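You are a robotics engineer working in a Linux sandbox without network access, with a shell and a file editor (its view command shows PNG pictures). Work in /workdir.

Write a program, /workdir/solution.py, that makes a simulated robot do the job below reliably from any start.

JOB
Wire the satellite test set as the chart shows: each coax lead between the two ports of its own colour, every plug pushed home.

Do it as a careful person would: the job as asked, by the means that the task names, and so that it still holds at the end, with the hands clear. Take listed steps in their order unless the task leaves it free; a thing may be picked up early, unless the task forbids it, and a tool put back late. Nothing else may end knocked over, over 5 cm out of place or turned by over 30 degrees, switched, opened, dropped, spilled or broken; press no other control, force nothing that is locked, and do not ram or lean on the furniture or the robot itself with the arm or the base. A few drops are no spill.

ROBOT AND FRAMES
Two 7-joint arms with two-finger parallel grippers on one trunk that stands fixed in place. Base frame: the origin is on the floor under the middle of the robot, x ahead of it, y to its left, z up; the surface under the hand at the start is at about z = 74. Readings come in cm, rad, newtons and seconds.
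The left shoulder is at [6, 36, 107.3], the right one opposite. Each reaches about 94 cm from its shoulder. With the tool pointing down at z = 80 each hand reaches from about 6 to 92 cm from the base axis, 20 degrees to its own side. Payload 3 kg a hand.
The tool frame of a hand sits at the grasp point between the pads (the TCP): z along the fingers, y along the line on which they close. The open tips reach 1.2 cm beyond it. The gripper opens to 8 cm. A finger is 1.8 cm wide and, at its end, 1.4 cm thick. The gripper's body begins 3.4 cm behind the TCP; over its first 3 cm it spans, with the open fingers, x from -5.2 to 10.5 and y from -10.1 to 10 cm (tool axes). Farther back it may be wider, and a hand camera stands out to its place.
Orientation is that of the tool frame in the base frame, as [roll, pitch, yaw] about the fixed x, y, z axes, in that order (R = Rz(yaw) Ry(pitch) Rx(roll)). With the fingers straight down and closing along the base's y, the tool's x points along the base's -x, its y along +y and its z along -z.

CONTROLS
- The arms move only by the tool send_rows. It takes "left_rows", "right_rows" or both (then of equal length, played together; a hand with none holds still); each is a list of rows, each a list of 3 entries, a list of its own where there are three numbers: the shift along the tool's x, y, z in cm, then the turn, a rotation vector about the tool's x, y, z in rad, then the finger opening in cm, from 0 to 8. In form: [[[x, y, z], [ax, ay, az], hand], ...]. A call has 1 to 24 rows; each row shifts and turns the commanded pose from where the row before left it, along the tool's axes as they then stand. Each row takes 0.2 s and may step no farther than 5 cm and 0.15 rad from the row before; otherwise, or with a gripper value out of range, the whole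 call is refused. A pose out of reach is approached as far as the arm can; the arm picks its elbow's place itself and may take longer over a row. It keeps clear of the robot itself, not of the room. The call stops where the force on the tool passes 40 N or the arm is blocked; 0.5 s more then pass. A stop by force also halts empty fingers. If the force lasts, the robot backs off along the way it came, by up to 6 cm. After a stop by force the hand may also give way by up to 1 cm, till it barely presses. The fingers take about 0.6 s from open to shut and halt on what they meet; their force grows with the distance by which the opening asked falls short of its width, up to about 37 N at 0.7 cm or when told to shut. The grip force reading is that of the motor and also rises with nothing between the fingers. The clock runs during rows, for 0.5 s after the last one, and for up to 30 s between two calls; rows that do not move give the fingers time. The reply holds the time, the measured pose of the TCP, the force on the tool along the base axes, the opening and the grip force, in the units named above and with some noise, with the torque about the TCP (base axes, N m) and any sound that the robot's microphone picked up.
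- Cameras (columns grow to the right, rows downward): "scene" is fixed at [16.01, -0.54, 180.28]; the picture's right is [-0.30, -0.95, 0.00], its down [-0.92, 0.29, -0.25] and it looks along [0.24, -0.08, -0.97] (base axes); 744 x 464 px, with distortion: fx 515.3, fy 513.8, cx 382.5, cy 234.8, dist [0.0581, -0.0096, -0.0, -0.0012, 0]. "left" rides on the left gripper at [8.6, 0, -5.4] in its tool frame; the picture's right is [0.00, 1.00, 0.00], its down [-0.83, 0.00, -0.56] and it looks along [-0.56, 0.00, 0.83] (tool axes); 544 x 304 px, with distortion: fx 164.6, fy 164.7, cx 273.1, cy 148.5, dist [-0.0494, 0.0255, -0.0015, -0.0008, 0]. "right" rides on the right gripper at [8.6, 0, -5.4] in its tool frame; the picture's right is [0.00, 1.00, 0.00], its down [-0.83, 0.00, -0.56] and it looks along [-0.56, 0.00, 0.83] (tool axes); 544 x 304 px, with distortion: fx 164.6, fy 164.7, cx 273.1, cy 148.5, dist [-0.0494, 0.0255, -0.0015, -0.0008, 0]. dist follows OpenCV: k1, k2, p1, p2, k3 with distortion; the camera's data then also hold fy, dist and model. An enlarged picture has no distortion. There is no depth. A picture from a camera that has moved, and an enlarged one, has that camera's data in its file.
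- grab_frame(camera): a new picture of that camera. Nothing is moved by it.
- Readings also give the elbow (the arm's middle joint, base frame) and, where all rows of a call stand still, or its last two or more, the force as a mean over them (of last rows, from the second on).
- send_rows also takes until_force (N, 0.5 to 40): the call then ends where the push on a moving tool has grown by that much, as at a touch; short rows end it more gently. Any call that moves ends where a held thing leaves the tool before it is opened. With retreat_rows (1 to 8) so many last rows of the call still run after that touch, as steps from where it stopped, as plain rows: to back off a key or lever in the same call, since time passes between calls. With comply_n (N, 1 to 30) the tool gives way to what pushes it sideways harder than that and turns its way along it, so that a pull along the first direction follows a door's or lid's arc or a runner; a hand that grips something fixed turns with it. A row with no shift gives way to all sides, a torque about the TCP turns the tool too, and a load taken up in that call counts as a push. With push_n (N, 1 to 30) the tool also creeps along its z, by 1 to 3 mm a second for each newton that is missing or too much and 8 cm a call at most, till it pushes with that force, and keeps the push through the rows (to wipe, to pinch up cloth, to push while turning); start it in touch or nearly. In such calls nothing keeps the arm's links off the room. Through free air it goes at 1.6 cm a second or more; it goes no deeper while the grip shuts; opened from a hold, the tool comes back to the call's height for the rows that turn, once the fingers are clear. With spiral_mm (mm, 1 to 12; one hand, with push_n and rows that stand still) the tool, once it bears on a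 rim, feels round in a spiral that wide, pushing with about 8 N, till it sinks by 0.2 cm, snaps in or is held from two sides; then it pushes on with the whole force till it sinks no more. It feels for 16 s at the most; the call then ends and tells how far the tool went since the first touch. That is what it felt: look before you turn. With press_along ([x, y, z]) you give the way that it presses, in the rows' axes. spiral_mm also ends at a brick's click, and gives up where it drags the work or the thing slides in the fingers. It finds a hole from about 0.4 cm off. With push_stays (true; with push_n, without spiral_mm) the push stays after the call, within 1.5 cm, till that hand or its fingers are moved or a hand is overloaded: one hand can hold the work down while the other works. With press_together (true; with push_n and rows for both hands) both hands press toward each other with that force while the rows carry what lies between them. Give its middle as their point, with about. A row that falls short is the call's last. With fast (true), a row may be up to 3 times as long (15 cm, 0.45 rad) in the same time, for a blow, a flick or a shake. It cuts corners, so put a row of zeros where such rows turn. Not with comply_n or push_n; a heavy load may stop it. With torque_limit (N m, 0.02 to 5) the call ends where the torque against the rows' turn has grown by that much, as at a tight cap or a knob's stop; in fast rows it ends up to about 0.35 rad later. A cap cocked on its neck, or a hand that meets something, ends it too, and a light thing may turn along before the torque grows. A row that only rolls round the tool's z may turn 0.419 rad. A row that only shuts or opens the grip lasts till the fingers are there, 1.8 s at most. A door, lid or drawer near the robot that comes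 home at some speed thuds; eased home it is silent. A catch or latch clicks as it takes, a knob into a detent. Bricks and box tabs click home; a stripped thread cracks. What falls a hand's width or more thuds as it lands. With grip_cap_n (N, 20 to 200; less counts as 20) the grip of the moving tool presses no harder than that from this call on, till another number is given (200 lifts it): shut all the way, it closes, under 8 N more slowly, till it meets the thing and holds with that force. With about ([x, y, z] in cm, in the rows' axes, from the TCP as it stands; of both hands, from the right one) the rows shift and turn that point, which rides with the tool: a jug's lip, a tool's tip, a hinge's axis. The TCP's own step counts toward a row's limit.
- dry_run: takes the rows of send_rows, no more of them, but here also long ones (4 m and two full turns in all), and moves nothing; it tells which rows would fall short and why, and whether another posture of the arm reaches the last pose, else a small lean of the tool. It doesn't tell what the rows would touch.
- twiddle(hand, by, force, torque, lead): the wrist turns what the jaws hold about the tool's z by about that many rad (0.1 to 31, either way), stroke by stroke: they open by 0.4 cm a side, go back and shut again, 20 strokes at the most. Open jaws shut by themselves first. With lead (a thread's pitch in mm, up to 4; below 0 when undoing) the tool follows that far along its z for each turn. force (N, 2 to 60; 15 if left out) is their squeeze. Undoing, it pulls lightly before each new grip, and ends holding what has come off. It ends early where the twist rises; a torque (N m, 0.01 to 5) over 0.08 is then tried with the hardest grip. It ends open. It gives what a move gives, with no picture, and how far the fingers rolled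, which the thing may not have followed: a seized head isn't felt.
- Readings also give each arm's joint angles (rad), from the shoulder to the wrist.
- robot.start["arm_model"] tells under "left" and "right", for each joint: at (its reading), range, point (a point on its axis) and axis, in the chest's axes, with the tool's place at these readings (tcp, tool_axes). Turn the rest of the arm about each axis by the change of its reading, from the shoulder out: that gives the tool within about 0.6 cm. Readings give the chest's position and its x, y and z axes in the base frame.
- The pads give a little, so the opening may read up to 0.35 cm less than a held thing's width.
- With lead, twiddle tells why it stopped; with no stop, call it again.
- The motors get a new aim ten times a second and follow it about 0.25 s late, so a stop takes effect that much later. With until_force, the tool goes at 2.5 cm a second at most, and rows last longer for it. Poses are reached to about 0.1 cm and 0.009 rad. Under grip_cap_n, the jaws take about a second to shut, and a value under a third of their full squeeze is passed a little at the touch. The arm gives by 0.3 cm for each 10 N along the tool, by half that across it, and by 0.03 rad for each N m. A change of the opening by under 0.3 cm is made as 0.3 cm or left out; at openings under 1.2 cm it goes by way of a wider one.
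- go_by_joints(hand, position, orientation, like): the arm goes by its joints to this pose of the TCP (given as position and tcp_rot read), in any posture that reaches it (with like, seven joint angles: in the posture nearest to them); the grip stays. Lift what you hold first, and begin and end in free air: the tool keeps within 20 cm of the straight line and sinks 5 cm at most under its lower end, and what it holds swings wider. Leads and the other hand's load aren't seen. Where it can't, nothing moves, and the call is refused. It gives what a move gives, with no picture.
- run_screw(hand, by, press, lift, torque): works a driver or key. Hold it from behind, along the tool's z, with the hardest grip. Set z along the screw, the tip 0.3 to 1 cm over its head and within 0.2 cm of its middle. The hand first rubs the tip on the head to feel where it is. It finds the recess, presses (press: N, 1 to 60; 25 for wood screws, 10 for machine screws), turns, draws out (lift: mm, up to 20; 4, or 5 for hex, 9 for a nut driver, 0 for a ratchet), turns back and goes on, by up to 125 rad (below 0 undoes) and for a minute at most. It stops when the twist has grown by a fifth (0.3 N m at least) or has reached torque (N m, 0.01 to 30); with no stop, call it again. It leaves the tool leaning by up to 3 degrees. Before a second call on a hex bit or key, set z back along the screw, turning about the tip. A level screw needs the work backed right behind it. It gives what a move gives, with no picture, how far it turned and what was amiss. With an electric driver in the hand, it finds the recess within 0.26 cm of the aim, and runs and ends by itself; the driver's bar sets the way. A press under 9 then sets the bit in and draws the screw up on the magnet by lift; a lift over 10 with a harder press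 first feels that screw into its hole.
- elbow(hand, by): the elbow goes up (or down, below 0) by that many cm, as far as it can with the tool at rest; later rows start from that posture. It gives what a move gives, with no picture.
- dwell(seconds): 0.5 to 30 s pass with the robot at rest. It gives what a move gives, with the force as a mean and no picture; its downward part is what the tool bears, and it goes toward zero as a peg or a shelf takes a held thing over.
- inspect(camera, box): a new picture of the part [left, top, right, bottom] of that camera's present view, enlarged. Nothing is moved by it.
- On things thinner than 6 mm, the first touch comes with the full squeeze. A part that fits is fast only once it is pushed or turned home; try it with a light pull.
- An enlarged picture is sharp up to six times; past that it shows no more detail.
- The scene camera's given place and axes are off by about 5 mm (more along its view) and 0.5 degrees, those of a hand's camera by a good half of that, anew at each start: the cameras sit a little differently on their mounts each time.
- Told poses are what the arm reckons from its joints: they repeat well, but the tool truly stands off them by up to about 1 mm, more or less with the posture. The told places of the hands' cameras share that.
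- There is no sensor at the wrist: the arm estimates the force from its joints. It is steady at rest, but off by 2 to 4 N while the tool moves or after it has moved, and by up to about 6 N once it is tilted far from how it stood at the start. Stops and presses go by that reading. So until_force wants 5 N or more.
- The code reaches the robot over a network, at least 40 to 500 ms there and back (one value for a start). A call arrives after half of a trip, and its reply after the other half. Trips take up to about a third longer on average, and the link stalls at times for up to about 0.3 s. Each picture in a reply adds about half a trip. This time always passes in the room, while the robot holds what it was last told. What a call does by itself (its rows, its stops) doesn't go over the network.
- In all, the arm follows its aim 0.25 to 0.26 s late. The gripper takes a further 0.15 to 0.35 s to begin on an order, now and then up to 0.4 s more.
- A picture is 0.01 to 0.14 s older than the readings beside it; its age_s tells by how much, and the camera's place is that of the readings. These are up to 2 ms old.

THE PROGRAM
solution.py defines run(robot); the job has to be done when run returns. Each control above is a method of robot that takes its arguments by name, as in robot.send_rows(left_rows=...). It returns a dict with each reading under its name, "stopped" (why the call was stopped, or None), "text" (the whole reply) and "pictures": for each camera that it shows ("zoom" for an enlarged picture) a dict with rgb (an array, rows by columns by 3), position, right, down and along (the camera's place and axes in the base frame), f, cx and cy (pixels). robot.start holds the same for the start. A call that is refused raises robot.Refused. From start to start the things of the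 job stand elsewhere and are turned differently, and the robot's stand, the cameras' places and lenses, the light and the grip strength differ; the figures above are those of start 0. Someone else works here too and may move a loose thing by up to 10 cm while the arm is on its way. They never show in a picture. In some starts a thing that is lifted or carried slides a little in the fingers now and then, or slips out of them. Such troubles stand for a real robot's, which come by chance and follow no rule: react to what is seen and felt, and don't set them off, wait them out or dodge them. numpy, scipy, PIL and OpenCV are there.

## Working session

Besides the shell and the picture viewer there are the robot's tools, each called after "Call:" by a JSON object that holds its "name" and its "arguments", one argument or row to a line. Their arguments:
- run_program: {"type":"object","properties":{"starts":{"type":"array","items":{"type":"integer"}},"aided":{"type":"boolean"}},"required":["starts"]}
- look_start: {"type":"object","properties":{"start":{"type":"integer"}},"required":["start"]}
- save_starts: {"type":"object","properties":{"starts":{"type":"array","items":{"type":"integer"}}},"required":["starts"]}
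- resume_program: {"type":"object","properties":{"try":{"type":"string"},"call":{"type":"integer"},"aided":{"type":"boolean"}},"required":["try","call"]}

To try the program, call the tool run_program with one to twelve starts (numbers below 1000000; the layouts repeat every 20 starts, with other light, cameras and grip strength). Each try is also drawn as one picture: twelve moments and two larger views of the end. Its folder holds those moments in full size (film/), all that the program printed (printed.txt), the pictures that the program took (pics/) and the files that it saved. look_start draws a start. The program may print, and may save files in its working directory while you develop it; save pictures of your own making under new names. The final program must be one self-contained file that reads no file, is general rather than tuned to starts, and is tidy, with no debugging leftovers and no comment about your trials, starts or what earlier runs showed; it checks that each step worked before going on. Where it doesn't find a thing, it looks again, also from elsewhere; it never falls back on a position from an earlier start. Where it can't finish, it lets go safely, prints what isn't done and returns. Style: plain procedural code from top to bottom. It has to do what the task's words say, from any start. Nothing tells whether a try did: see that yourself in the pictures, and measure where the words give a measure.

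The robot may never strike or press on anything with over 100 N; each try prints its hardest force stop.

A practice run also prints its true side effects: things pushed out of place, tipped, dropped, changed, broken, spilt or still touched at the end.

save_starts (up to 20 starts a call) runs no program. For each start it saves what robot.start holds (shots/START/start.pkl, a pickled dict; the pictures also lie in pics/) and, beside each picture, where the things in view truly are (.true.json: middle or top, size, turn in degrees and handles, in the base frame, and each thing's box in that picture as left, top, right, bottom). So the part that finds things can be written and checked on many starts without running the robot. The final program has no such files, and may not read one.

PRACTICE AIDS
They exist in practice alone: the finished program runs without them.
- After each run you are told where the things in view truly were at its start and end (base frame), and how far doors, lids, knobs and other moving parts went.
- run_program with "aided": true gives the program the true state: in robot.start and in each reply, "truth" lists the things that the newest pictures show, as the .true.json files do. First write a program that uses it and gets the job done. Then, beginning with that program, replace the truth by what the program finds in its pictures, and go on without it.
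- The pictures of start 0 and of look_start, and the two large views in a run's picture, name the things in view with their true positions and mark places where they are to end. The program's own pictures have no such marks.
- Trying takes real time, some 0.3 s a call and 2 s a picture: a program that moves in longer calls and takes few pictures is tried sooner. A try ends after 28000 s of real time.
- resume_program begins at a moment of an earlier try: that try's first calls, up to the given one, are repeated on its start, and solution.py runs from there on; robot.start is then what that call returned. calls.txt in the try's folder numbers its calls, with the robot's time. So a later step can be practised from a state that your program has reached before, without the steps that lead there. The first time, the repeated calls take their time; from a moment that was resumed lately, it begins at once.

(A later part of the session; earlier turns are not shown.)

```bash
cd /workdir && cat src/d_task.py; cat src/z_debug.py
```

```text
# ---------------------------------------------------------------- the steps of the job

HANG_HEIGHT = 131.0     # of the hand that holds a hanging lead
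HANG_DROP = 32.0        # from that hand down to the free plug
PICK_TILT, TAKE_TILT = -50.0, 45.0
FINGER = 1.4            # the thickness of a fingertip
SHOVE = 5.5             # how far the fingers go to push one plug back past the other
PICK_HOVER = 7.0        # of the hand over a lying plug while it looks at it
HOVER = 6.0             # of a plug's shoulder over its port while both are measured
PUSH = 26.0             # newtons with which a plug is pushed home
AIM_AHEAD = 0.19        # a held plug looks this much nearer to the camera than it is
SIDE = {'left': 1, 'right': -1}
EASY_LEAN = {'left': 120.0, 'right': 225.0}
LEANS = {'left': np.arange(70, 201, 5.0), 'right': np.arange(160, 291, 5.0)}


def nominal_grip(angle, behind, beside):
    """A held plug in tool axes: its shoulder and axis, for a tool that leans by angle when the plug points down."""
    R = leaning(0.0, angle)
    return np.array([-beside, 0, -behind]) @ R, -UP @ R


PICK_GRIP = nominal_grip(90 + PICK_TILT, 2.0, 0.85)
TAKE_GRIP = nominal_grip(TAKE_TILT, 2.05, 0.75)


def grip_angle(grip):
    return np.degrees(np.arctan2(grip[1][0], grip[1][2]))


def grip_is_good(grip, slack):
    """Whether the plug lies deep enough between the pads for a push, and stands far enough out of them to go home."""
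    beside, _, behind = -leaning(0.0, grip_angle(grip)) @ grip[0]
    return abs(grip_angle(grip) - 43) < 14 + 30 * slack and behind > 1.6 - slack and beside < 1.3 + slack


def over_port(port, grip, lean, height):
    """The tool's pose that holds the plug upright with its shoulder this high over the port."""
    R = leaning(lean, grip_angle(grip))
    R = turn_onto(R @ grip[1], -UP) @ R
    return port + height * UP - R @ grip[0], R


def plan_insertion(hand, port, grip, near=None):
    """The side to which the hand best leans at this port, the arm's posture there and the cost."""
    plans = []
    for lean in LEANS[hand]:
        p, R = over_port(port, grip, lean, 0)
        if clearance(p + HAND_POINTS @ R.T).min() > 0:
            q, cost = best_posture(hand, p, R, near)
            plans.append((lean, q, cost + ((lean - EASY_LEAN[hand]) / 40) ** 2))
    return min(plans, key=lambda plan: plan[2], default=(EASY_LEAN[hand], None, np.inf))


def holds_plug(hand):
    return 1.1 < opening(hand) < 1.6


def holds_lead(hand):
    return state['grip'][hand] is not None and 0.15 < opening(hand) < 1.6


def check_grips():
    for hand in HANDS:
        if state['grip'][hand] and not holds_lead(hand):
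            raise Setback(f'the lead slipped out of the {hand} hand')


def park_place(hand, shift=(0, 0)):
    return on_board(-7 + shift[0], SIDE[hand] * (27 + shift[1]), 106)


def park(robot, hand, shift=(0, 0)):
    """Takes the hand to where it is out of the way and sees its side of the table."""
    if np.linalg.norm(pose(hand)[0] - park_place(hand, shift)) > 1.5:
        travel(robot, hand, park_place(hand, shift), leaning(180.0, -5))


def survey(robot):
    """Finds the board and the chart; returns the ports of each colour."""
    for x, left_y, right_y in ((46, 22, -20), (40, 36, -4), (55, 8, -32)):
        for hand, y in (('right', right_y), ('left', left_y))[::1 if right_y < -10 else -1]:
            travel(robot, hand, np.array([x, y, 106.0]), leaning(180.0, -5))
        shots = [look(robot, hand) for hand in HANDS]
        board, quality = locate_board(shots)
        if quality > 0.25:
            state['board'], state['chart'] = board, locate_chart(shots, board)[0]
            return pair_ports(shots, board)
    raise Setback('the test set was not found')


def distinct(fits, least, apart):
    """Those of the fits that score well enough and do not lie on a better one, best first."""
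    kept = []
    for fit in sorted(fits, key=lambda fit: -fit[2]):
        if fit[2] > least and all(np.linalg.norm(fit[0] - k[0] - BODY / 2 * (fit[1] - k[1])) > apart for k in kept):
            kept.append(fit)
    return kept


def failed_picks(shoulder):
    """The kinds of ways in which getting at a plug at this place has failed."""
    return [kind for place, kind in state['failed picks'] if np.linalg.norm(place - shoulder) < 1.2]


def plug_sightings(robot, colour, raised):
    """Looks closely at the likeliest spots on the table or the test set; yields the plugs seen at each, best first."""
    hints = []
    for hand in HANDS:
        middle, reach = (on_board(0, 0, TABLE), 19) if raised else (on_board(6, SIDE[hand] * 29, TABLE), 30)
        shot = look_closely(robot, hand, middle, 14) if raised else look(robot, hand)
        hints += [(*fit, hand) for fit in lying_plugs(shot, colour, resting_places(shot, middle, reach, raised), 3)]
    for shoulder, _, _, hand in distinct(hints, 0.2, 6.0)[:3]:
        close = look_closely(robot, hand, shoulder, 7.0)
        fits = plugs_seen_closely(close, colour, resting_places(close, shoulder, 7, raised), 4)
        yield distinct([(p, axis, quality - 0.06 * len(failed_picks(p))) for p, axis, quality in fits], 0.27, 1.5)


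def find_loose_plugs(robot, colour):
    """Looks for the lead's plugs from one place after another, till one is certain or at least likely."""
    likely = []
    for shift in ((0, 0), (8, -9), (-5, 8)):
        for hand in HANDS:
            park(robot, hand, shift)
        for raised in (False, True):
            for plugs in plug_sightings(robot, colour, raised):
                if plugs and plugs[0][2] > 0.4:
                    return plugs
                likely += plugs
        if distinct(likely, 0.33, 1.5):
            break
    if not likely:
        raise Setback('no plug of it was found')
    return distinct(likely, 0, 1.5)


def gap_to_others(plug, plugs, low, high):
    """How far the other plugs and the first bit of their leads stay off a rectangle in this plug's frame."""
    along = np.arange(-BODY - BOOT - 3, BARREL, 0.3)
    radii = np.select([along > 0, along > -BODY, along > -BODY - BOOT], [0.45, FLAT, 0.4], 0.2)
    place = (*plug[0][:2], azimuth_of(plug[1]))
    return min([(box_distance(local(other[0] + along[:, None] * other[1], place)[:, :2], low, high) - radii).min()
                for other in plugs if other is not plug], default=9.0)


def opening_for(plug, plugs, skew):
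    """The opening with which the fingers, turned by skew, fit down beside this plug; None if it is hemmed in."""
    for width in np.array([2.8, 2.4, 2.0]) + skew / 30:
        half = width / 2 + FINGER + skew / 40
        if gap_to_others(plug, plugs, (-3.4, -half), (-0.3, half)) > 0.1:
            return width
    return None


def over_table(spot, R):
    """The tool's place that puts the ends of the fingers just over the surface on which a plug lies at this spot."""
    return spot - 1.2 * R[:, 2] + (0.25 - FLAT + 0.9 * abs(R[2, 0])) * UP


def ways_to_pick(plug, plugs):
    """Yields ways to grip a lying plug as (cost, kind, place, axes, opening).
    Only a pick at PICK_TILT holds the plug so that it can be plugged in."""
    shoulder, axis, _ = plug
    ways = [(PICK_TILT, turn, 0) for turn in (0, -12, 12, -24, 24)]
    ways += [(tilt, flip + turn, 8) for tilt in (-20, 0) for flip in (0, 180) for turn in (0, -24, 24)]
    for tilt, turn, cost in ways:
        skew, R = abs((turn + 90) % 180 - 90), leaning(azimuth_of(axis) + turn, tilt)
        if tilt == PICK_TILT:
            p = shoulder - 1.5 * axis + 1.5 * heading(azimuth_of(axis) + turn) - R @ PICK_GRIP[0]
        else:
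            p = over_table(shoulder - BODY / 2 * axis, R)
        width = opening_for(plug, plugs, skew)
        yield cost + skew / 15 + (2.8 - width if width else 14), tilt, p, R, width or 2.0


def ways_to_shove(plug, plugs):
    """Yields ways to set the shut fingers down before a plug's tip, from where they can push it back into the open."""
    shoulder, axis, _ = plug
    for tilt, flip, aside in grid([-15, 0, 15], [0, 180], [-0.9, 0, 0.9]):
        spot = shoulder + (BARREL + 1.6) * axis + aside * heading(azimuth_of(axis) + 90)
        landing, sweep = [gap_to_others(plug, plugs, (back, aside - FINGER), (4, aside + FINGER)) for back in (1.3, -3)]
        if landing > 0 and clearance(spot + grid([-1, 1], [-1, 1], [0])).min() > 0:
            R = leaning(azimuth_of(axis) + flip, tilt)
            yield 5 + abs(tilt) / 20 + abs(aside) + 3 * np.clip(-sweep, 0, 1), 'shove', over_table(spot, R), R, 0


def plan_pick(plugs):
    """What to do with which of the lying plugs: returns the hand, its posture, the plug and the way."""
    options = []
    for plug in plugs:
        ways, failed = list(ways_to_pick(plug, plugs)), failed_picks(plug[0])
        if failed or not opening_for(plug, plugs, 0):
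            ways += ways_to_shove(plug, plugs)
        for cost, kind, p, R, width in ways:
            cost += 7 * failed.count(kind) + 25 * max(0, 0.55 - plug[2])
            least = cost + shortfall(clearance(p + HAND_POINTS @ R.T)[None], 2.0)[0]
            for hand in HANDS:
                across = 0.2 * max(0, -SIDE[hand] * local(p, state['board'])[1])
                options.append((least + across, cost + across, hand, plug, (kind, p, R, width)))
    best_cost, best = 40, None
    for least, cost, hand, plug, way in sorted(options, key=lambda option: option[0]):
        if least < best_cost:
            _, p, R, _ = way
            q, effort = best_posture(hand, p, R, other=joints(OTHER[hand]))
            effort += best_posture(hand, p + PICK_HOVER * UP, R, q)[1]
            if cost + effort < best_cost:
                best_cost, best = cost + effort, (hand, q, plug, way)
    if best is None:
        raise Setback('its plugs lie where no hand can get at them')
    return best


def look_at_lying_plug(robot, hand, colour, shoulder, axis):
    """The shoulder and axis of the plug that lies at about this pose, seen from close by."""
    middle, steps = shoulder - BODY / 2 * axis, np.arange(-1.5, 1.6, 0.25)
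    fits = plugs_seen_closely(look_closely(robot, hand, middle, 4.0), colour, middle + grid(steps, steps, [0]), 2)
    fits = [fit for fit in fits if fit[1] @ axis > 0.9 and fit[2] > 0.34]
    if not fits:
        raise Setback('the plug is no longer where it was seen')
    return max(fits, key=lambda fit: fit[2] - 0.1 * np.linalg.norm(fit[0] - shoulder))[:2]


def go_down_at_plug(robot, colour):
    """Brings a hand down to one of the lead's lying plugs; returns the hand, the kind of way, and the plug's pose."""
    hand, q, (seen, seen_axis, _), (kind, p, R, width) = plan_pick(find_loose_plugs(robot, colour))
    state['failed picks'].append((seen, kind))
    travel(robot, hand, p + PICK_HOVER * UP, R, q)
    shoulder, axis = look_at_lying_plug(robot, hand, colour, seen, seen_axis)
    turn = turn_onto(seen_axis, axis)
    p, R = shoulder + turn @ (p - seen), turn @ R
    reach(robot, hand, p + 2 * UP, R, width)
    move(robot, hand, p, R, step=0.5, until_force=9)
    if pose(hand)[0][2] - p[2] > 0.6:
        raise Setback('the fingers came down on something')
    return hand, kind, shoulder, axis


def pick(robot, colour):
    """Picks one of the lead's plugs up from where it lies, after parting the plugs if they hem each other in."""
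    for _ in range(4):
        hand, kind, shoulder, axis = go_down_at_plug(robot, colour)
        if kind != 'shove':
            break
        move(robot, hand, pose(hand)[0] - SHOVE * axis, step=0.5, until_force=9)
        move(robot, hand, pose(hand)[0] + 0.3 * axis + PICK_HOVER * UP, width=4)
    else:
        raise Setback('its plugs could not be parted')
    move(robot, hand, width=0)
    if not holds_plug(hand):
        raise Setback('the fingers missed the plug')
    p, R = pose(hand)
    held_axis = unit(axis @ R * [1, 0, 1])
    state['grip'][hand] = (shoulder - 1.5 * axis - p) @ R * [1, 0, 1] + 1.5 * held_axis, held_axis
    state['failed picks'].pop()
    move(robot, hand, p + PICK_HOVER * UP, R)
    check_grips()


def hang_pose(spot, lean):
    """The holding hand's pose that lets the free plug hang at this spot."""
    return spot + HANG_DROP * UP + 4 * heading(lean), leaning(lean, 90 + PICK_TILT)


def plan_hang(holder, plans):
    """Where the lead is to hang, over the bare table beside the test set, and each hand's lean and posture there."""
    taker = OTHER[holder]
    options = []
    for x, y in grid([-6, 0], [25, 30]):
        spot = on_board(x, SIDE[holder] * y, HANG_HEIGHT - HANG_DROP)
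        takes = [(lean, *best_posture(taker, *over_port(spot, TAKE_GRIP, lean, 0), plans[taker][1]))
                 for lean in EASY_LEAN[taker] + np.array([-10, 5, 20]) * SIDE[holder]]
        take = min(takes, key=lambda plan: plan[2])
        for turn in (0, 20, 40):
            lean = EASY_LEAN[holder] + turn * SIDE[holder]
            q, cost = best_posture(holder, *hang_pose(spot, lean), plans[holder][1], take[1])
            options.append((cost + take[2] + turn / 30 - y / 5, spot, {holder: (lean, q), taker: take[:2]}))
    return min(options, key=lambda option: option[0])[1:]


def wait(robot, seconds):
    take_readings(robot.dwell(seconds=seconds))
    check_grips()


def lift_to_hang(robot, holder, spot, lean, q):
    """Lifts the lead clear of everything and lets its free plug hang at the spot."""
    p, R = pose(holder)
    if p[2] < HANG_HEIGHT - 10:
        travel(robot, holder, (0.7 * p + 0.3 * spot) * [1, 1, 0] + (HANG_HEIGHT - 6) * UP, R)
        check_grips()
    travel(robot, holder, *hang_pose(spot, lean), q)
    check_grips()


def viewpoint(middle, lean, distance, above):
    """The taking hand's pose for a look at a hanging plug."""
    p, R = over_port(middle, TAKE_GRIP, lean, above - BODY / 2)
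    return p + distance * heading(lean), R


def find_hanging_plug(robot, hand, spot, lean, q):
    """Looks for the hanging plug from one place after another; returns its middle and the lean that showed it."""
    for radius, turn, above in ((5, 0, -3), (7, 0, -3), (9, 15, -5), (9, -15, 4)):
        p, R = viewpoint(spot, lean + turn, 11, above)
        if np.linalg.norm(p - pose(hand)[0]) > 1:
            travel(robot, hand, p, R, q)
        wait(robot, 5)
        middle, _, quality = hanging_plug(look_closely(robot, hand, spot, radius + 2.5), spot, radius)
        if quality > 0.5 and np.linalg.norm(middle - spot) < radius + 2:
            return middle, lean + turn
    raise Setback('the hanging plug was not seen')


def triangulate_hanging_plug(robot, hand, middle, lean):
    """The middle and axis of the hanging plug, from a look from above and one from below that agree."""
    for tolerance in (0.12, 0.12, 0.2, 0.3, 0.4):
        sightings = []
        for above in (3.0, -2.5):
            reach(robot, hand, *viewpoint(middle, lean, 5, above))
            check_grips()
            shot = look_closely(robot, hand, middle, 5.0)
            seen, axis, quality = hanging_plug(shot, middle, 2.5)
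            if quality > 0.45:
< truncated lines 324-427 >
...ean)
            if result != 'missed':
                break
        if result == 'home':
            state['home'][colour, hand] = np.r_[shoulder_of(hand)[:2], found[2]]
            return
        move(robot, hand, pose(hand)[0] + 4 * UP)
        check_grips()
    raise BadGrip(hand)


def let_go(robot, hand):
    """Opens the fingers and takes the hand up, then back."""
    move(robot, hand, width=np.clip(opening(hand), 2.4, 8.0))
    state['grip'][hand] = None
    p, R = pose(hand)
    move(robot, hand, p - 0.5 * R[:, 2] + 2.5 * UP, step=1.0)
    move(robot, hand, p - 6 * R[:, 2] + np.clip(100 - p[2], 2.5, 12) * UP)


def grip_standing_plug(robot, hand, colour, height):
    """Shuts the fingers on a plug that stands in its port with its shoulder this high."""
    port = state['home'].pop((colour, hand))
    lean, q, _ = plan_insertion(hand, port, PICK_GRIP)
    p, R = over_port(port, PICK_GRIP, lean, height)
    state['home'][colour, hand] = port
    travel(robot, hand, p - 6 * R[:, 2] + 8 * UP, R, q)
    reach(robot, hand, p - 2.5 * R[:, 2] + 2.5 * UP, R, 2.5)
    reach(robot, hand, p + 2 * UP, R, step=1.0)
    move(robot, hand, p, R, step=0.5, until_force=10)
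    move(robot, hand, width=0)
    if not holds_plug(hand):
        raise Setback('the fingers missed the plug in its port')


def push_again(robot, hand, colour):
    """Pushes a plug home that has come part of the way out."""
    state['proud'].remove((colour, hand))
    grip_standing_plug(robot, hand, colour, BARREL / 2)
    move(robot, hand, pose(hand)[0] - 1.8 * UP, step=0.2, until_force=PUSH)
    let_go(robot, hand)
    park(robot, hand)


def unplug(robot, hand, colour):
    """Takes a plug out of its port again, so that the lead's other end can be lifted by it."""
    grip_standing_plug(robot, hand, colour, 0)
    del state['home'][colour, hand]
    state['grip'][hand] = PICK_GRIP
    move(robot, hand, pose(hand)[0] + 3 * UP, step=0.4)
    move(robot, hand, pose(hand)[0] + 11 * UP)
    check_grips()


def carry_on(robot, colour, ports):
    """Wires one lead, from whatever state it is in."""
    grips, home = state['grip'], [hand for hand in HANDS if (colour, hand) in state['home']]
    if len(home) == 1 and not any(grips.values()):
        unplug(robot, home.pop(), colour)
    if not home:
        plans = {hand: plan_insertion(hand, ports[hand], TAKE_GRIP) for hand in HANDS}
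        if not any(grips.values()):
            pick(robot, colour)
        if not all(grips.values()):
            take_hanging_plug(robot, 'left' if grips['left'] else 'right', plans)
        carry_to_ports(robot, ports, plans)
        for hand in HANDS:
            measure_grip(robot, hand, colour, 0)
    for hand in ('right', 'left'):
        if grips[hand]:
            insert(robot, hand, colour, ports[hand])
            let_go(robot, hand)
            park(robot, hand)
        elif (colour, hand) in state['proud']:
            push_again(robot, hand, colour)


def regroup(robot, release):
    """After a setback: the hand named by release lets go of its plug, and the empty hands go out of the way."""
    empty = [hand for hand in HANDS if not holds_lead(hand)]
    if release and release not in empty:
        if not empty:
            move_hands(robot, {hand: (pose(hand)[0] + (118 - pose(hand)[0][2]) * UP, pose(hand)[1]) for hand in HANDS})
        empty.append(release)
    for hand in empty:
        state['grip'][hand] = None
        if np.linalg.norm(pose(hand)[0] - park_place(hand)) > 1.5:
            let_go(robot, hand)
    for hand in empty:
        park(robot, hand)


def lay_down(robot, hand):
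    """Lets go of the lead that this hand alone holds; if its other end is free, it is first laid out on the table."""
    outward = 90.0 * SIDE[hand]
    if tether(hand) is None:
        lift_to_hang(robot, hand, on_board(0, SIDE[hand] * 25, HANG_HEIGHT - HANG_DROP), EASY_LEAN[hand], None)
        travel(robot, hand, on_board(0, SIDE[hand] * 28, TABLE + HANG_DROP - 2), leaning(outward, 0))
        travel(robot, hand, on_board(0, SIDE[hand] * 46, TABLE + 12), leaning(outward, PICK_TILT))
    place = pose(hand)[0]
    drop = min(place[2] - TABLE, clearance(place)) - 3
    move(robot, hand, place - max(drop, 0) * UP, step=1.0, until_force=8)
    let_go(robot, hand)
    park(robot, hand)


def empty_hands(robot):
    """Puts down whatever is held and parks both hands."""
    try:
        regroup(robot, 'left' if all(map(holds_lead, HANDS)) else None)
        for hand in filter(holds_lead, HANDS):
            lay_down(robot, hand)
    except Setback:
        for hand in filter(holds_lead, HANDS):
            let_go(robot, hand)


def wire(robot, colour, ports):
    """Wires one lead, starting afresh if a setback repeats; returns None, or why it could not be done."""
    state['lead'], troubles = colour, []
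    for _ in range(6):
        try:
            if len(troubles) > 1 and str(troubles[-1]) == str(troubles[-2]) and not troubles[-1].hand:
                empty_hands(robot)
            elif troubles:
                regroup(robot, troubles[-1].hand)
            return carry_on(robot, colour, ports)
        except Setback as setback:
            troubles.append(setback)
    empty_hands(robot)
    return troubles[-1]


def check_ports(robot):
    """Looks at each port that has been given its plug; strikes out those that stand open and notes proud plugs."""
    state['proud'] = set()
    for (colour, hand), port in list(state['home'].items()):
        shot = look_closely(robot, hand, port, 3.0)
        if port_stands_open(shot, port):
            del state['home'][colour, hand]
        elif plug_stands_proud(shot, port):
            state['proud'].add((colour, hand))


def work(robot, pairs):
    """Wires the leads, with further rounds for those that are left over; prints what is not done."""
    troubles = {}

    def unwired():
        seated = state['home'].keys() - state['proud']
        return [colour for colour in pairs if any((colour, hand) not in seated for hand in HANDS)]

    for _ in range(3):
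        for colour in unwired():
            troubles[colour] = wire(robot, colour, pairs[colour])
        check_ports(robot)
        if not unwired():
            break
    for colour in unwired():
        print(f"The {colour} lead is not wired: {troubles.get(colour) or 'a plug came out again'}.")


def run(robot):
    state.clear()
    state.update({'readings': dict(robot.start), 'offset': {}, 'mount': {}, 'home': {}, 'proud': set(), 'failed picks': [],
                  'grip': dict.fromkeys(HANDS), 'width': dict.fromkeys(HANDS, 8.0), 'chance': np.random.default_rng(1)})
    # Till the survey has found them, the board and the chart count as being far out of the arms' way.
    state.update({'board': np.array([150.0, 50, 0]), 'chart': np.array([300.0, 0, 0])})
    calibrate(robot)
    try:
        pairs = survey(robot)
    except Setback as setback:
        print(f'No lead is wired: {setback}.')
        return
    work(robot, pairs)


# ---- development instrumentation
import time as _time, pickle as _pickle, sys as _sys
np.set_printoptions(precision=2, suppress=True, linewidth=220)
_n = {'call': 0, 'pic': 0, 'truth': None, 't0': _time.time()}
def _log(*a):
    head = f"[{_n['call']} {state['readings']['t']:.0f}s]"
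    with open('log.txt', 'a') as f: print(head, *a, file=f)
    if a[0] in ('SETBACK', 'REGROUP SETBACK', 'END', 'home', '    WIDTH') or (a[0] == 'push' and a[2] != 'HOME'): print(head, ' '.join(map(str, a))[:110], flush=True)
class _Robot:
    def __init__(s, r): s.r = r; s.start = r.start; s.Refused = r.Refused
    def __getattr__(s, k):
        def f(**kw):
            try: out = getattr(s.r, k)(**kw)
            except s.r.Refused as e:
                _log('REFUSED', k, str(e)[:200]); raise
            _n['call'] += 1
            if out.get('truth'): _n['truth'] = out['truth']
            if 'pop' in str(out.get('heard')) or 'now the measured' in str(out.get('stopped')): _log('END', 'event', k, out.get('heard'), str(out.get('stopped'))[:70])
            if (out.get('stopped') or out.get('heard')) and kw.get('until_force', 0) < 20:
                h = 'left' if 'left_rows' in kw or kw.get('hand') == 'left' else 'right'
                _log('   ', k, h, str(out.get('stopped'))[:16]+str(out.get('stopped'))[-25:], 'heard', out.get('heard'), 'F', out.get(h + '_wrist_force'))
            if 'left_joint angles' in out and state['board'][0] < 100:
                B = {h: chain(h, np.array(out[h + '_joint angles']))[2][0] for h in HANDS}
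                gap = (np.linalg.norm(B['left'][:, None] - B['right'], axis=-1) - BALL_RADII[:, None] - BALL_RADII).min()
                for h in HANDS:
                    if h + '_rows' in kw or kw.get('hand') == h:
                        c = np.minimum(clearance(B[h][:12]), B[h][:12, 2] - 74) - LINK_RADII; q = np.array(out[h + '_joint angles'])
                        room = np.minimum(q - JOINT_RANGE[:, 0], JOINT_RANGE[:, 1] - q).min()
                        if c.min() < 1.5 or gap < 1 or room < 0.1: _log('    TIGHT', k, h, f'link {c.argmin()} {c.min():.1f} gap {gap:.1f} room {room:.2f}', q)
            if k == 'go_by_joints':
                dq = np.abs(np.array(out[kw['hand'] + '_joint angles']) - kw['like']).max()
                if dq > 0.25: _log('    posture differs', dq)
            for h in HANDS:
                if state['grip'][h] and h + '_gripper_width' in out and abs(out[h + '_gripper_width'] - opening(h)) > 0.05 and state['width'][h] == 0:
                    _log('    WIDTH', h, opening(h), '->', out[h + '_gripper_width'], 'in', k, kw.get('hand'))
            return out
        return f
def _true(colour, near):
    T = _n['truth']
    if not T: return ''
    T = T['things'] if isinstance(T, dict) else T
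    c = [t for t in T if t['name'] == colour + ' coax plug']
    if not c: return 'no truth'
    t = min(c, key=lambda t: np.linalg.norm(np.array(t['centre']) - near))
    return f"err {near - t['centre']} true tilt {t['tilt']} yaw {t['yaw']}"
def _overlay(shot, pts, name):
    im = shot['rgb'].copy()
    for u in project(shot, pts.reshape(-1, 3)): cv2.circle(im, tuple(int(v) for v in np.clip(u.round(), -9, 999)), 1, (0, 255, 255), -1)
    cv2.imwrite(f"o_{_n['call']:03d}_{name}.png", im[..., ::-1])
def _plugpts(shot, s, a, held=False):
    rolls = np.arange(-22, 23, 1.0); n = len(rolls)
    roll = rolls[edge_score(shot, np.tile(s, (n, 1)), np.tile(a, (n, 1)), rolls, 1.0, held).argmax()]
    _n['roll'] = roll
    return plug_points(shot, plug_edges(held), s[None], a[None], np.array([roll]))[0][0]
def _wrap(name, after):
    f = globals()[name]
    def g(*a, **k):
        r = f(*a, **k); after(r, *a, **k); return r
    globals()[name] = g
def _keep(r, *a, **k): _n['shot'] = r
def _save(kind, **d):
    shot = {k: v for k, v in _n['shot'].items() if isinstance(k, str)}
    _pickle.dump(dict(d, shot=shot, truth=_n['truth'], poses={h: pose(h) for h in HANDS}), open(f"d_{_n['call']:03d}_{kind}.pkl", 'wb'))
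_wrap('look_closely', _keep); _wrap('look', _keep)
_q = {}
_wrap('refine_plug', lambda r, *a, **k: _q.update(q=r[2]))
_wrap('calibrate', lambda r, *a: _log('offset', state['offset']))
_wrap('survey', lambda r, *a: _log('board', state['board'], 'chart', state['chart']))
def _empty_ports(r, robot):
    for h in HANDS: park(robot, h)
    for c in r:
        for h in HANDS: _log('empty', c, h); locate_port(look_closely(robot, h, r[c][h], 3.0), r[c][h])
_wrap('plug_stands_proud', lambda r, *a: r and _log('END', 'PROUD', a[1]))
_wrap('port_stands_open', lambda r, *a: _log('OPEN' if r else 'seated', a[1]))
_wrap('find_loose_plugs', lambda r, robot, c: _log('found', c, [(f[0].round(1).tolist(), round(azimuth_of(f[1])), round(float(f[2]), 2)) for f in r]))
_wrap('pick', lambda r, robot, c: _log('picked', c, [(h, opening(h)) for h in HANDS if state['grip'][h]]))
def _tilt(a): return f"tilt {np.degrees(np.arccos(-a[2])):.1f} az {azimuth_of(a):.0f}"
def _hang(r, shot, guess, radius):
    m, a, q = r; colour = state['lead']; s = m + BODY / 2 * a
    _overlay(shot, _plugpts(shot, s, a), 'hang'); _save('hang', colour=colour, guess=guess - 1.2 * UP, radius=radius, fit=(s, a, q))
    _log('hang', colour, m, 'off', m - guess, _tilt(a), 'q', round(q, 2), _true(colour, m))
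_wrap('hanging_plug', _hang)
_wrap('triangulate_hanging_plug', lambda r, *a: _log('tri', r[0], _tilt(r[1]), _true(state['lead'], r[0])))
_fh = fit_held_plug
def fit_held_plug(shot, colour, *a):
    r = _fh(shot, colour, *a); hand = min(HANDS, key=lambda h: np.linalg.norm(pose(h)[0] - r[0])); p, R = pose(hand)
    _grip(((r[0] - p) @ R, r[1] @ R), None, hand, colour); return r
def _grip(r, robot, hand, colour):
    p, R = pose(hand); s, a = p + R @ r[0], R @ r[1]
    _overlay(_n['shot'], _plugpts(_n['shot'], s, a, True), 'grip'); _save('grip', colour=colour, hand=hand, grip=r)
    ang = np.degrees(np.arctan2(r[1][0], r[1][2])); v = leaning(0.0, ang) @ r[0]
    _log('grip', hand, f"angle {ang:.1f} side {np.degrees(r[1][1]):.1f} behind {-v[2]:.2f} beside {-v[0]:.2f} y {v[1]:.2f} w {opening(hand)} roll {_n['roll']:.0f} q {_q['q']:.2f}", _tilt(a), _true(colour, s - 1.235 * a))
def _port(r, shot, guess):
    _n['found'] = r[0]
    _overlay(shot, np.vstack([r[0] + ring_points(0.516, 12), r[0] + ring_points(1.26, 24) - 0.05 * UP]), 'port'); _save('port', guess=guess, fit=r)
    _log('port', r[0], 'off', r[0] - guess, 'q', round(float(r[1]), 2))
_wrap('locate_port', _port)
_wrap('push_home', lambda r, robot, hand, port, lean: _log('push', hand, r.upper(), 'lean', lean, 'shoulder-aim', shoulder_of(hand) - port, 'ahead/aside of found', heading(np.array([lean, lean + 90])) @ (shoulder_of(hand) - _n['found']), 'F', state['readings'][hand + '_wrist_force']))
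_wrap('look_at_lying_plug', lambda r, *a: _log('lying', r[0], round(azimuth_of(r[1]))))
_wrap('kink_turned_aside', lambda r, *a: _log('kink', a[2], a[3], '->', r[0]))
_wrap('lay_down', lambda r, *a: _log('laid down', a[1]))
_wrap('unplug', lambda r, *a: _log('unplugged', a[1]))
_wrap('plan_pick', lambda r, plugs: _log('plan pick', r[0], r[2][0], r[3][0], 'lean', round(azimuth_of(r[3][2][:, 0])), 'at', r[3][1], 'width', r[3][3]))
_co = carry_on
def _dump():
    st = {k: v for k, v in state.items() if k != 'readings'}
    _pickle.dump((st, _n['pairs']), open(f"s_{_n['call']:03d}.pkl", 'wb'))
_wrap('pair_ports', lambda r, *a: _n.update(pairs=r))
class _Fatal(Exception): pass
_seen = []
def carry_on(*a):
    _dump()
    try: return _co(*a)
    except Setback as e:
        _log('SETBACK', a[1], e); _seen.append((a[1], str(e)[:25]))
        if _seen.count(_seen[-1]) >= 4: raise _Fatal(e)
        raise
_rg = regroup
def regroup(*a):
    try: return _rg(*a)
    except Setback as e:
        _log('REGROUP SETBACK', e); raise
_run = run
def run(robot):
    try: _run(_Robot(robot))
    except (Setback, _Fatal) as e: _log('END', e)
    _log('home', len(state['home']), 'real', round(_time.time() - _n['t0']), _time.ctime())
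```

```bash
cd /workdir && sed -n 320,430p src/d_task.py; cat t50.py; ls runs | tail -12; ls runs/036*
```

```text
            check_grips()
            shot = look_closely(robot, hand, middle, 5.0)
            seen, axis, quality = hanging_plug(shot, middle, 2.5)
            if quality > 0.45:
                middle = seen
                sightings.append((seen, axis, unit(seen - shot['position'])))
        if len(sightings) == 2:
            seen, axes, rays = map(np.array, zip(*sightings))
            weights = np.eye(3) - 0.995 * rays[:, :, None] * rays[:, None]
            middle = np.linalg.solve(weights.sum(0), np.einsum('nij,nj->i', weights, seen))
            if np.linalg.norm(np.cross(seen - middle, rays), axis=1).max() < tolerance:
                return middle, unit(axes.sum(0))
    raise Setback('the hanging plug did not come to rest')


def kink_turned_aside(holder, spot, lean, off):
    """The holding hand's lean and posture that turn a kinked plug aside; it now points off degrees beside the other hand."""
    leans = lean + np.array([-100, 100]) - ((off + 180) % 360 - 180)
    plans = [(lean, *best_posture(holder, *hang_pose(spot, lean), joints(holder), joints(OTHER[holder]))) for lean in leans]
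    return min(plans, key=lambda plan: plan[2])[:2]


def take_hanging_plug(robot, holder, plans):
    """Lifts the lead till it hangs free, and takes its lower plug with the other hand."""
    taker = OTHER[holder]
    spot, ways = plan_hang(holder, plans)
    move(robot, taker, width=6)
    for _ in range(3):
        lift_to_hang(robot, holder, spot, *ways[holder])
        middle, lean = find_hanging_plug(robot, taker, spot + BODY / 2 * UP, *ways[taker])
        middle, axis = triangulate_hanging_plug(robot, taker, middle, lean)
        if axis @ heading(lean) < 0.2:
            break
        reach(robot, taker, *viewpoint(middle, lean, 12, -3))
        ways[holder] = kink_turned_aside(holder, spot, ways[holder][0], azimuth_of(axis) - lean)
    else:
        raise Setback('the hanging plug points at the hand that is to take it')
    R = turn_onto(-UP, axis) @ leaning(lean, TAKE_TILT)
    reach(robot, taker, middle + BODY / 2 * axis - R @ TAKE_GRIP[0], R, 4, step=1.0)
    move(robot, taker, width=0)
    if not holds_plug(taker):
        raise Setback('the fingers missed the hanging plug')
    state['grip'][taker] = TAKE_GRIP
    if axis[2] > -0.93:
        travel(robot, taker, *over_port(spot, TAKE_GRIP, ways[taker][0], 7), ways[taker][1])


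def carry_to_ports(robot, ports, plans):
    """Carries the lead in both hands to over its ports, so that the right hand can go down to its port."""
    places = {'right': ports['right'], 'left': ports['right'] + 16 * unit((ports['left'] - ports['right']) * [1, 1, 0])}
    move_hands(robot, {hand: over_port(places[hand], TAKE_GRIP, plans[hand][0], 21) for hand in HANDS}, step=3.0)
    check_grips()


def measure_grip(robot, hand, colour, slack):
    """Fits the held plug in the hand's own picture; returns its shoulder and axis in tool axes."""
    if not holds_plug(hand) or not grip_is_good(state['grip'][hand], 0.4):
        raise BadGrip(hand)
    p, R = pose(hand)
    shoulder, axis = p + R @ state['grip'][hand][0], R @ state['grip'][hand][1]
    shot = look_closely(robot, hand, shoulder - 1.35 * axis, 2.9)
    shoulder, axis, quality = fit_held_plug(shot, colour, shoulder, axis, R[:, 1])
    grip = (shoulder - p) @ R, axis @ R
    if quality < 0.25 or not grip_is_good(grip, slack):
        raise BadGrip(hand)
    state['grip'][hand] = grip
    return grip


def shoulder_of(hand):
    p, R = pose(hand)
    return p + R @ state['grip'][hand][0]


def push_home(robot, hand, port, lean):
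    """Lowers the plug onto the port and pushes; tells how that went: 'home', 'missed' or 'stuck'."""
    grip = state['grip'][hand]
    move(robot, hand, *over_port(port, grip, lean, BARREL + 0.4))
    check_grips()
    reply = move(robot, hand, *over_port(port, grip, lean, -1.2), step=0.2, until_force=PUSH)
    if 'snap' in str(reply.get('heard')):
        return 'home'
    return 'missed' if shoulder_of(hand)[2] - port[2] > BARREL - 0.3 else 'stuck'


def measure_port(robot, hand, port, lean, q):
    """Holds the plug over its port and finds the port's middle; looks from other heights if a lead is in the way."""
    for height in HOVER + np.array([0, 2.5, -2, 5]):
        travel(robot, hand, *over_port(port, state['grip'][hand], lean, height), q)
        check_grips()
        found, quality = locate_port(look_closely(robot, hand, port, 2.0), port)
        if quality > 0.2:
            return found
    raise Setback('its port is hidden')


def insert(robot, hand, colour, port):
    """Measures the plug and its port, and pushes the plug home."""
    for misses in ([(0, 0), (0.18, 0), (-0.18, 0)], [(0, 0), (0, 0.15), (0, -0.15)], [(0, 0), (0.36, 0), (-0.36, 0)]):
        lean, q, cost = plan_insertion(hand, port, state['grip'][hand], joints(hand))
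        if cost > 20:
            raise BadGrip(hand)
        found = measure_port(robot, hand, port, lean, q)
        before = state['grip'][hand]
        if abs(grip_angle(measure_grip(robot, hand, colour, 0.3)) - grip_angle(before)) > 6:
            continue
        for ahead, aside in misses:
            result = push_home(robot, hand, found + (AIM_AHEAD + ahead) * heading(lean) + aside * heading(lean + 90), lean)
            if result != 'missed':
                break
        if result == 'home':
import os; os.environ['OMP_NUM_THREADS']='1'
import json,glob,sys,re,numpy as np,cv2
from PIL import Image
import clean as S
from clean import *
def load(f):
    j=json.load(open(f[:-4]+'.json')); s={k:(np.array(v) if isinstance(v,list) else v) for k,v in j.items()}
    s['rgb']=np.array(Image.open(f).convert('RGB')); return s
def parts(shot,colour,s,a):
    blur=blur_for(shot,s,0.05); edges=plug_edges(False); edges=edges[edges[:,6]!=0]
    step=step_across(shot,colour,*plug_points(shot,edges,s[None],a[None],np.zeros(1)),blur); step=step/(abs(step)+0.4)
    P=np.where(edges[:,6]==-3,3,edges[:,6])
    return np.array([step[0,P==p].mean() for p in (-2,-1,1,2,3)]), outline_score(shot,s[None],a[None],blur)[0]
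if __name__=='__main__':
    np.set_printoptions(precision=2,suppress=True,linewidth=200)
    for f,c,z in (('032_start113/pics/066',(63,14.5),74.69),('032_start113/pics/081',(63,14.5),74.69),('032_start113/pics/070',(59,6),80.89),('032_start113/pics/107',(63,14.5),74.69),
                ('035_start45/pics/095',(68,28.5),74.69),('035_start45/pics/106',(68,28.5),74.69),('035_start45/pics/114',(68,28.5),74.69)):
        shot=load('runs/'+f+'_zoom.png'); st=np.arange(-5,5,.25)
        for s,a,q in lying_plugs(shot,'black',grid(c[0]+st,c[1]+st,[z]),3):
            p,o=parts(shot,'black',s,a); print(f[4:],s,round(azimuth_of(a)),round(q,2),p,round(o,2))
035_start43
035_start44
035_start45
035_start46
035_start47
035_start48
036_start41
036_start42
036_start43
036_start45
036_start48
036_start50
runs/036_start41:
calls.txt
d_205_hang.pkl
d_207_hang.pkl
d_209_hang.pkl
d_213_grip.pkl
d_214_grip.pkl
d_216_port.pkl
d_217_grip.pkl
d_226_port.pkl
d_227_grip.pkl
d_255_hang.pkl
d_257_hang.pkl
d_259_hang.pkl
d_263_grip.pkl
d_264_grip.pkl
d_266_port.pkl
d_267_grip.pkl
d_275_port.pkl
d_276_grip.pkl
film
film.png
log.txt
o_205_hang.png
o_207_hang.png
o_209_hang.png
o_213_grip.png
o_214_grip.png
o_216_port.png
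o_217_grip.png
o_226_port.png
o_227_grip.png
o_255_hang.png
o_257_hang.png
o_259_hang.png
o_263_grip.png
o_264_grip.png
o_266_port.png
o_267_grip.png
o_275_port.png
o_276_grip.png
pics
printed.txt
s_004.pkl
s_022.pkl
s_046.pkl
s_060.pkl
s_124.pkl
s_165.pkl
s_233.pkl
s_240.pkl
s_284.pkl
s_311.pkl
solution.py

runs/036_start42:
calls.txt
d_021_hang.pkl
d_030_hang.pkl
d_087_hang.pkl
d_089_hang.pkl
d_091_hang.pkl
d_095_grip.pkl
d_107_hang.pkl
d_109_hang.pkl
d_111_hang.pkl
d_117_grip.pkl
d_118_grip.pkl
d_120_port.pkl
d_121_grip.pkl
d_129_port.pkl
d_130_grip.pkl
d_151_hang.pkl
d_160_hang.pkl
d_187_hang.pkl
d_189_hang.pkl
d_191_hang.pkl
d_193_hang.pkl
d_198_grip.pkl
d_199_grip.pkl
d_210_hang.pkl
d_212_hang.pkl
d_214_hang.pkl
d_225_hang.pkl
d_227_hang.pkl
d_229_hang.pkl
film
film.png
log.txt
o_021_hang.png
o_030_hang.png
o_087_hang.png
o_089_hang.png
o_091_hang.png
o_095_grip.png
o_107_hang.png
o_109_hang.png
o_111_hang.png
o_117_grip.png
o_118_grip.png
o_120_port.png
o_121_grip.png
o_129_port.png
o_130_grip.png
o_151_hang.png
o_160_hang.png
o_187_hang.png
o_189_hang.png
o_191_hang.png
o_193_hang.png
o_198_grip.png
o_199_grip.png
o_210_hang.png
o_212_hang.png
o_214_hang.png
o_225_hang.png
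o_227_hang.png
o_229_hang.png
pics
printed.txt
s_004.pkl
s_025.pkl
s_042.pkl
s_054.pkl
s_066.pkl
s_100.pkl
s_136.pkl
s_155.pkl
s_172.pkl
s_204.pkl
s_220.pkl
s_243.pkl
s_256.pkl
s_267.pkl
s_278.pkl
solution.py

runs/036_start43:
calls.txt
d_052_hang.pkl
d_054_hang.pkl
d_056_hang.pkl
d_060_grip.pkl
d_061_grip.pkl
d_063_port.pkl
d_064_grip.pkl
d_072_port.pkl
d_073_grip.pkl
d_130_hang.pkl
d_132_hang.pkl
d_134_hang.pkl
d_138_grip.pkl
d_139_grip.pkl
d_141_port.pkl
d_142_grip.pkl
d_150_port.pkl
d_151_grip.pkl
film
film.png
log.txt
o_052_hang.png
o_054_hang.png
o_056_hang.png
o_060_grip.png
o_061_grip.png
o_063_port.png
o_064_grip.png
o_072_port.png
o_073_grip.png
o_130_hang.png
o_132_hang.png
o_134_hang.png
o_138_grip.png
o_139_grip.png
o_141_port.png
o_142_grip.png
o_150_port.png
o_151_grip.png
pics
printed.txt
s_004.pkl
s_022.pkl
s_032.pkl
s_036.pkl
s_079.pkl
s_095.pkl
solution.py

runs/036_start45:
calls.txt
d_037_hang.pkl
d_039_hang.pkl
d_041_hang.pkl
d_045_grip.pkl
d_046_grip.pkl
d_048_port.pkl
d_049_grip.pkl
d_057_port.pkl
d_058_grip.pkl
d_126_hang.pkl
d_128_hang.pkl
d_130_hang.pkl
d_134_grip.pkl
d_135_grip.pkl
d_137_port.pkl
d_138_grip.pkl
d_146_port.pkl
d_147_grip.pkl
film
film.png
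log.txt
o_037_hang.png
o_039_hang.png
o_041_hang.png
o_045_grip.png
o_046_grip.png
o_048_port.png
o_049_grip.png
o_057_port.png
o_058_grip.png
o_126_hang.png
o_128_hang.png
o_130_hang.png
o_134_grip.png
o_135_grip.png
o_137_port.png
o_138_grip.png
o_146_port.png
o_147_grip.png
pics
printed.txt
s_004.pkl
s_022.pkl
s_064.pkl
s_081.pkl
solution.py

runs/036_start48:
calls.txt
d_037_hang.pkl
d_039_hang.pkl
d_041_hang.pkl
d_045_grip.pkl
d_046_grip.pkl
d_048_port.pkl
d_049_grip.pkl
d_057_port.pkl
d_058_grip.pkl
d_172_hang.pkl
d_174_hang.pkl
d_176_hang.pkl
d_180_grip.pkl
d_181_grip.pkl
d_183_port.pkl
d_184_grip.pkl
d_192_port.pkl
d_193_grip.pkl
film
film.png
log.txt
o_037_hang.png
o_039_hang.png
o_041_hang.png
o_045_grip.png
o_046_grip.png
o_048_port.png
o_049_grip.png
o_057_port.png
o_058_grip.png
o_172_hang.png
o_174_hang.png
o_176_hang.png
o_180_grip.png
o_181_grip.png
o_183_port.png
o_184_grip.png
o_192_port.png
o_193_grip.png
pics
printed.txt
s_004.pkl
s_022.pkl
s_064.pkl
s_081.pkl
s_126.pkl
solution.py

runs/036_start50:
calls.txt
d_021_hang.pkl
d_030_hang.pkl
d_057_hang.pkl
d_059_hang.pkl
d_061_hang.pkl
d_066_hang.pkl
d_068_hang.pkl
d_070_hang.pkl
d_075_grip.pkl
d_076_grip.pkl
d_078_port.pkl
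d_079_grip.pkl
d_087_port.pkl
d_088_grip.pkl
d_110_hang.pkl
d_119_hang.pkl
d_146_hang.pkl
d_148_hang.pkl
d_150_hang.pkl
d_155_hang.pkl
d_157_hang.pkl
d_159_hang.pkl
d_161_hang.pkl
d_163_hang.pkl
d_168_grip.pkl
d_169_grip.pkl
d_171_port.pkl
d_172_grip.pkl
d_180_port.pkl
d_181_grip.pkl
film
film.png
log.txt
o_021_hang.png
o_030_hang.png
o_057_hang.png
o_059_hang.png
o_061_hang.png
o_066_hang.png
o_068_hang.png
o_070_hang.png
o_075_grip.png
o_076_grip.png
o_078_port.png
o_079_grip.png
o_087_port.png
o_088_grip.png
o_110_hang.png
o_119_hang.png
o_146_hang.png
o_148_hang.png
o_150_hang.png
o_155_hang.png
o_157_hang.png
o_159_hang.png
o_161_hang.png
o_163_hang.png
o_168_grip.png
o_169_grip.png
o_171_port.png
o_172_grip.png
o_180_port.png
o_181_grip.png
pics
printed.txt
s_004.pkl
s_025.pkl
s_042.pkl
s_094.pkl
s_114.pkl
s_131.pkl
solution.py
```

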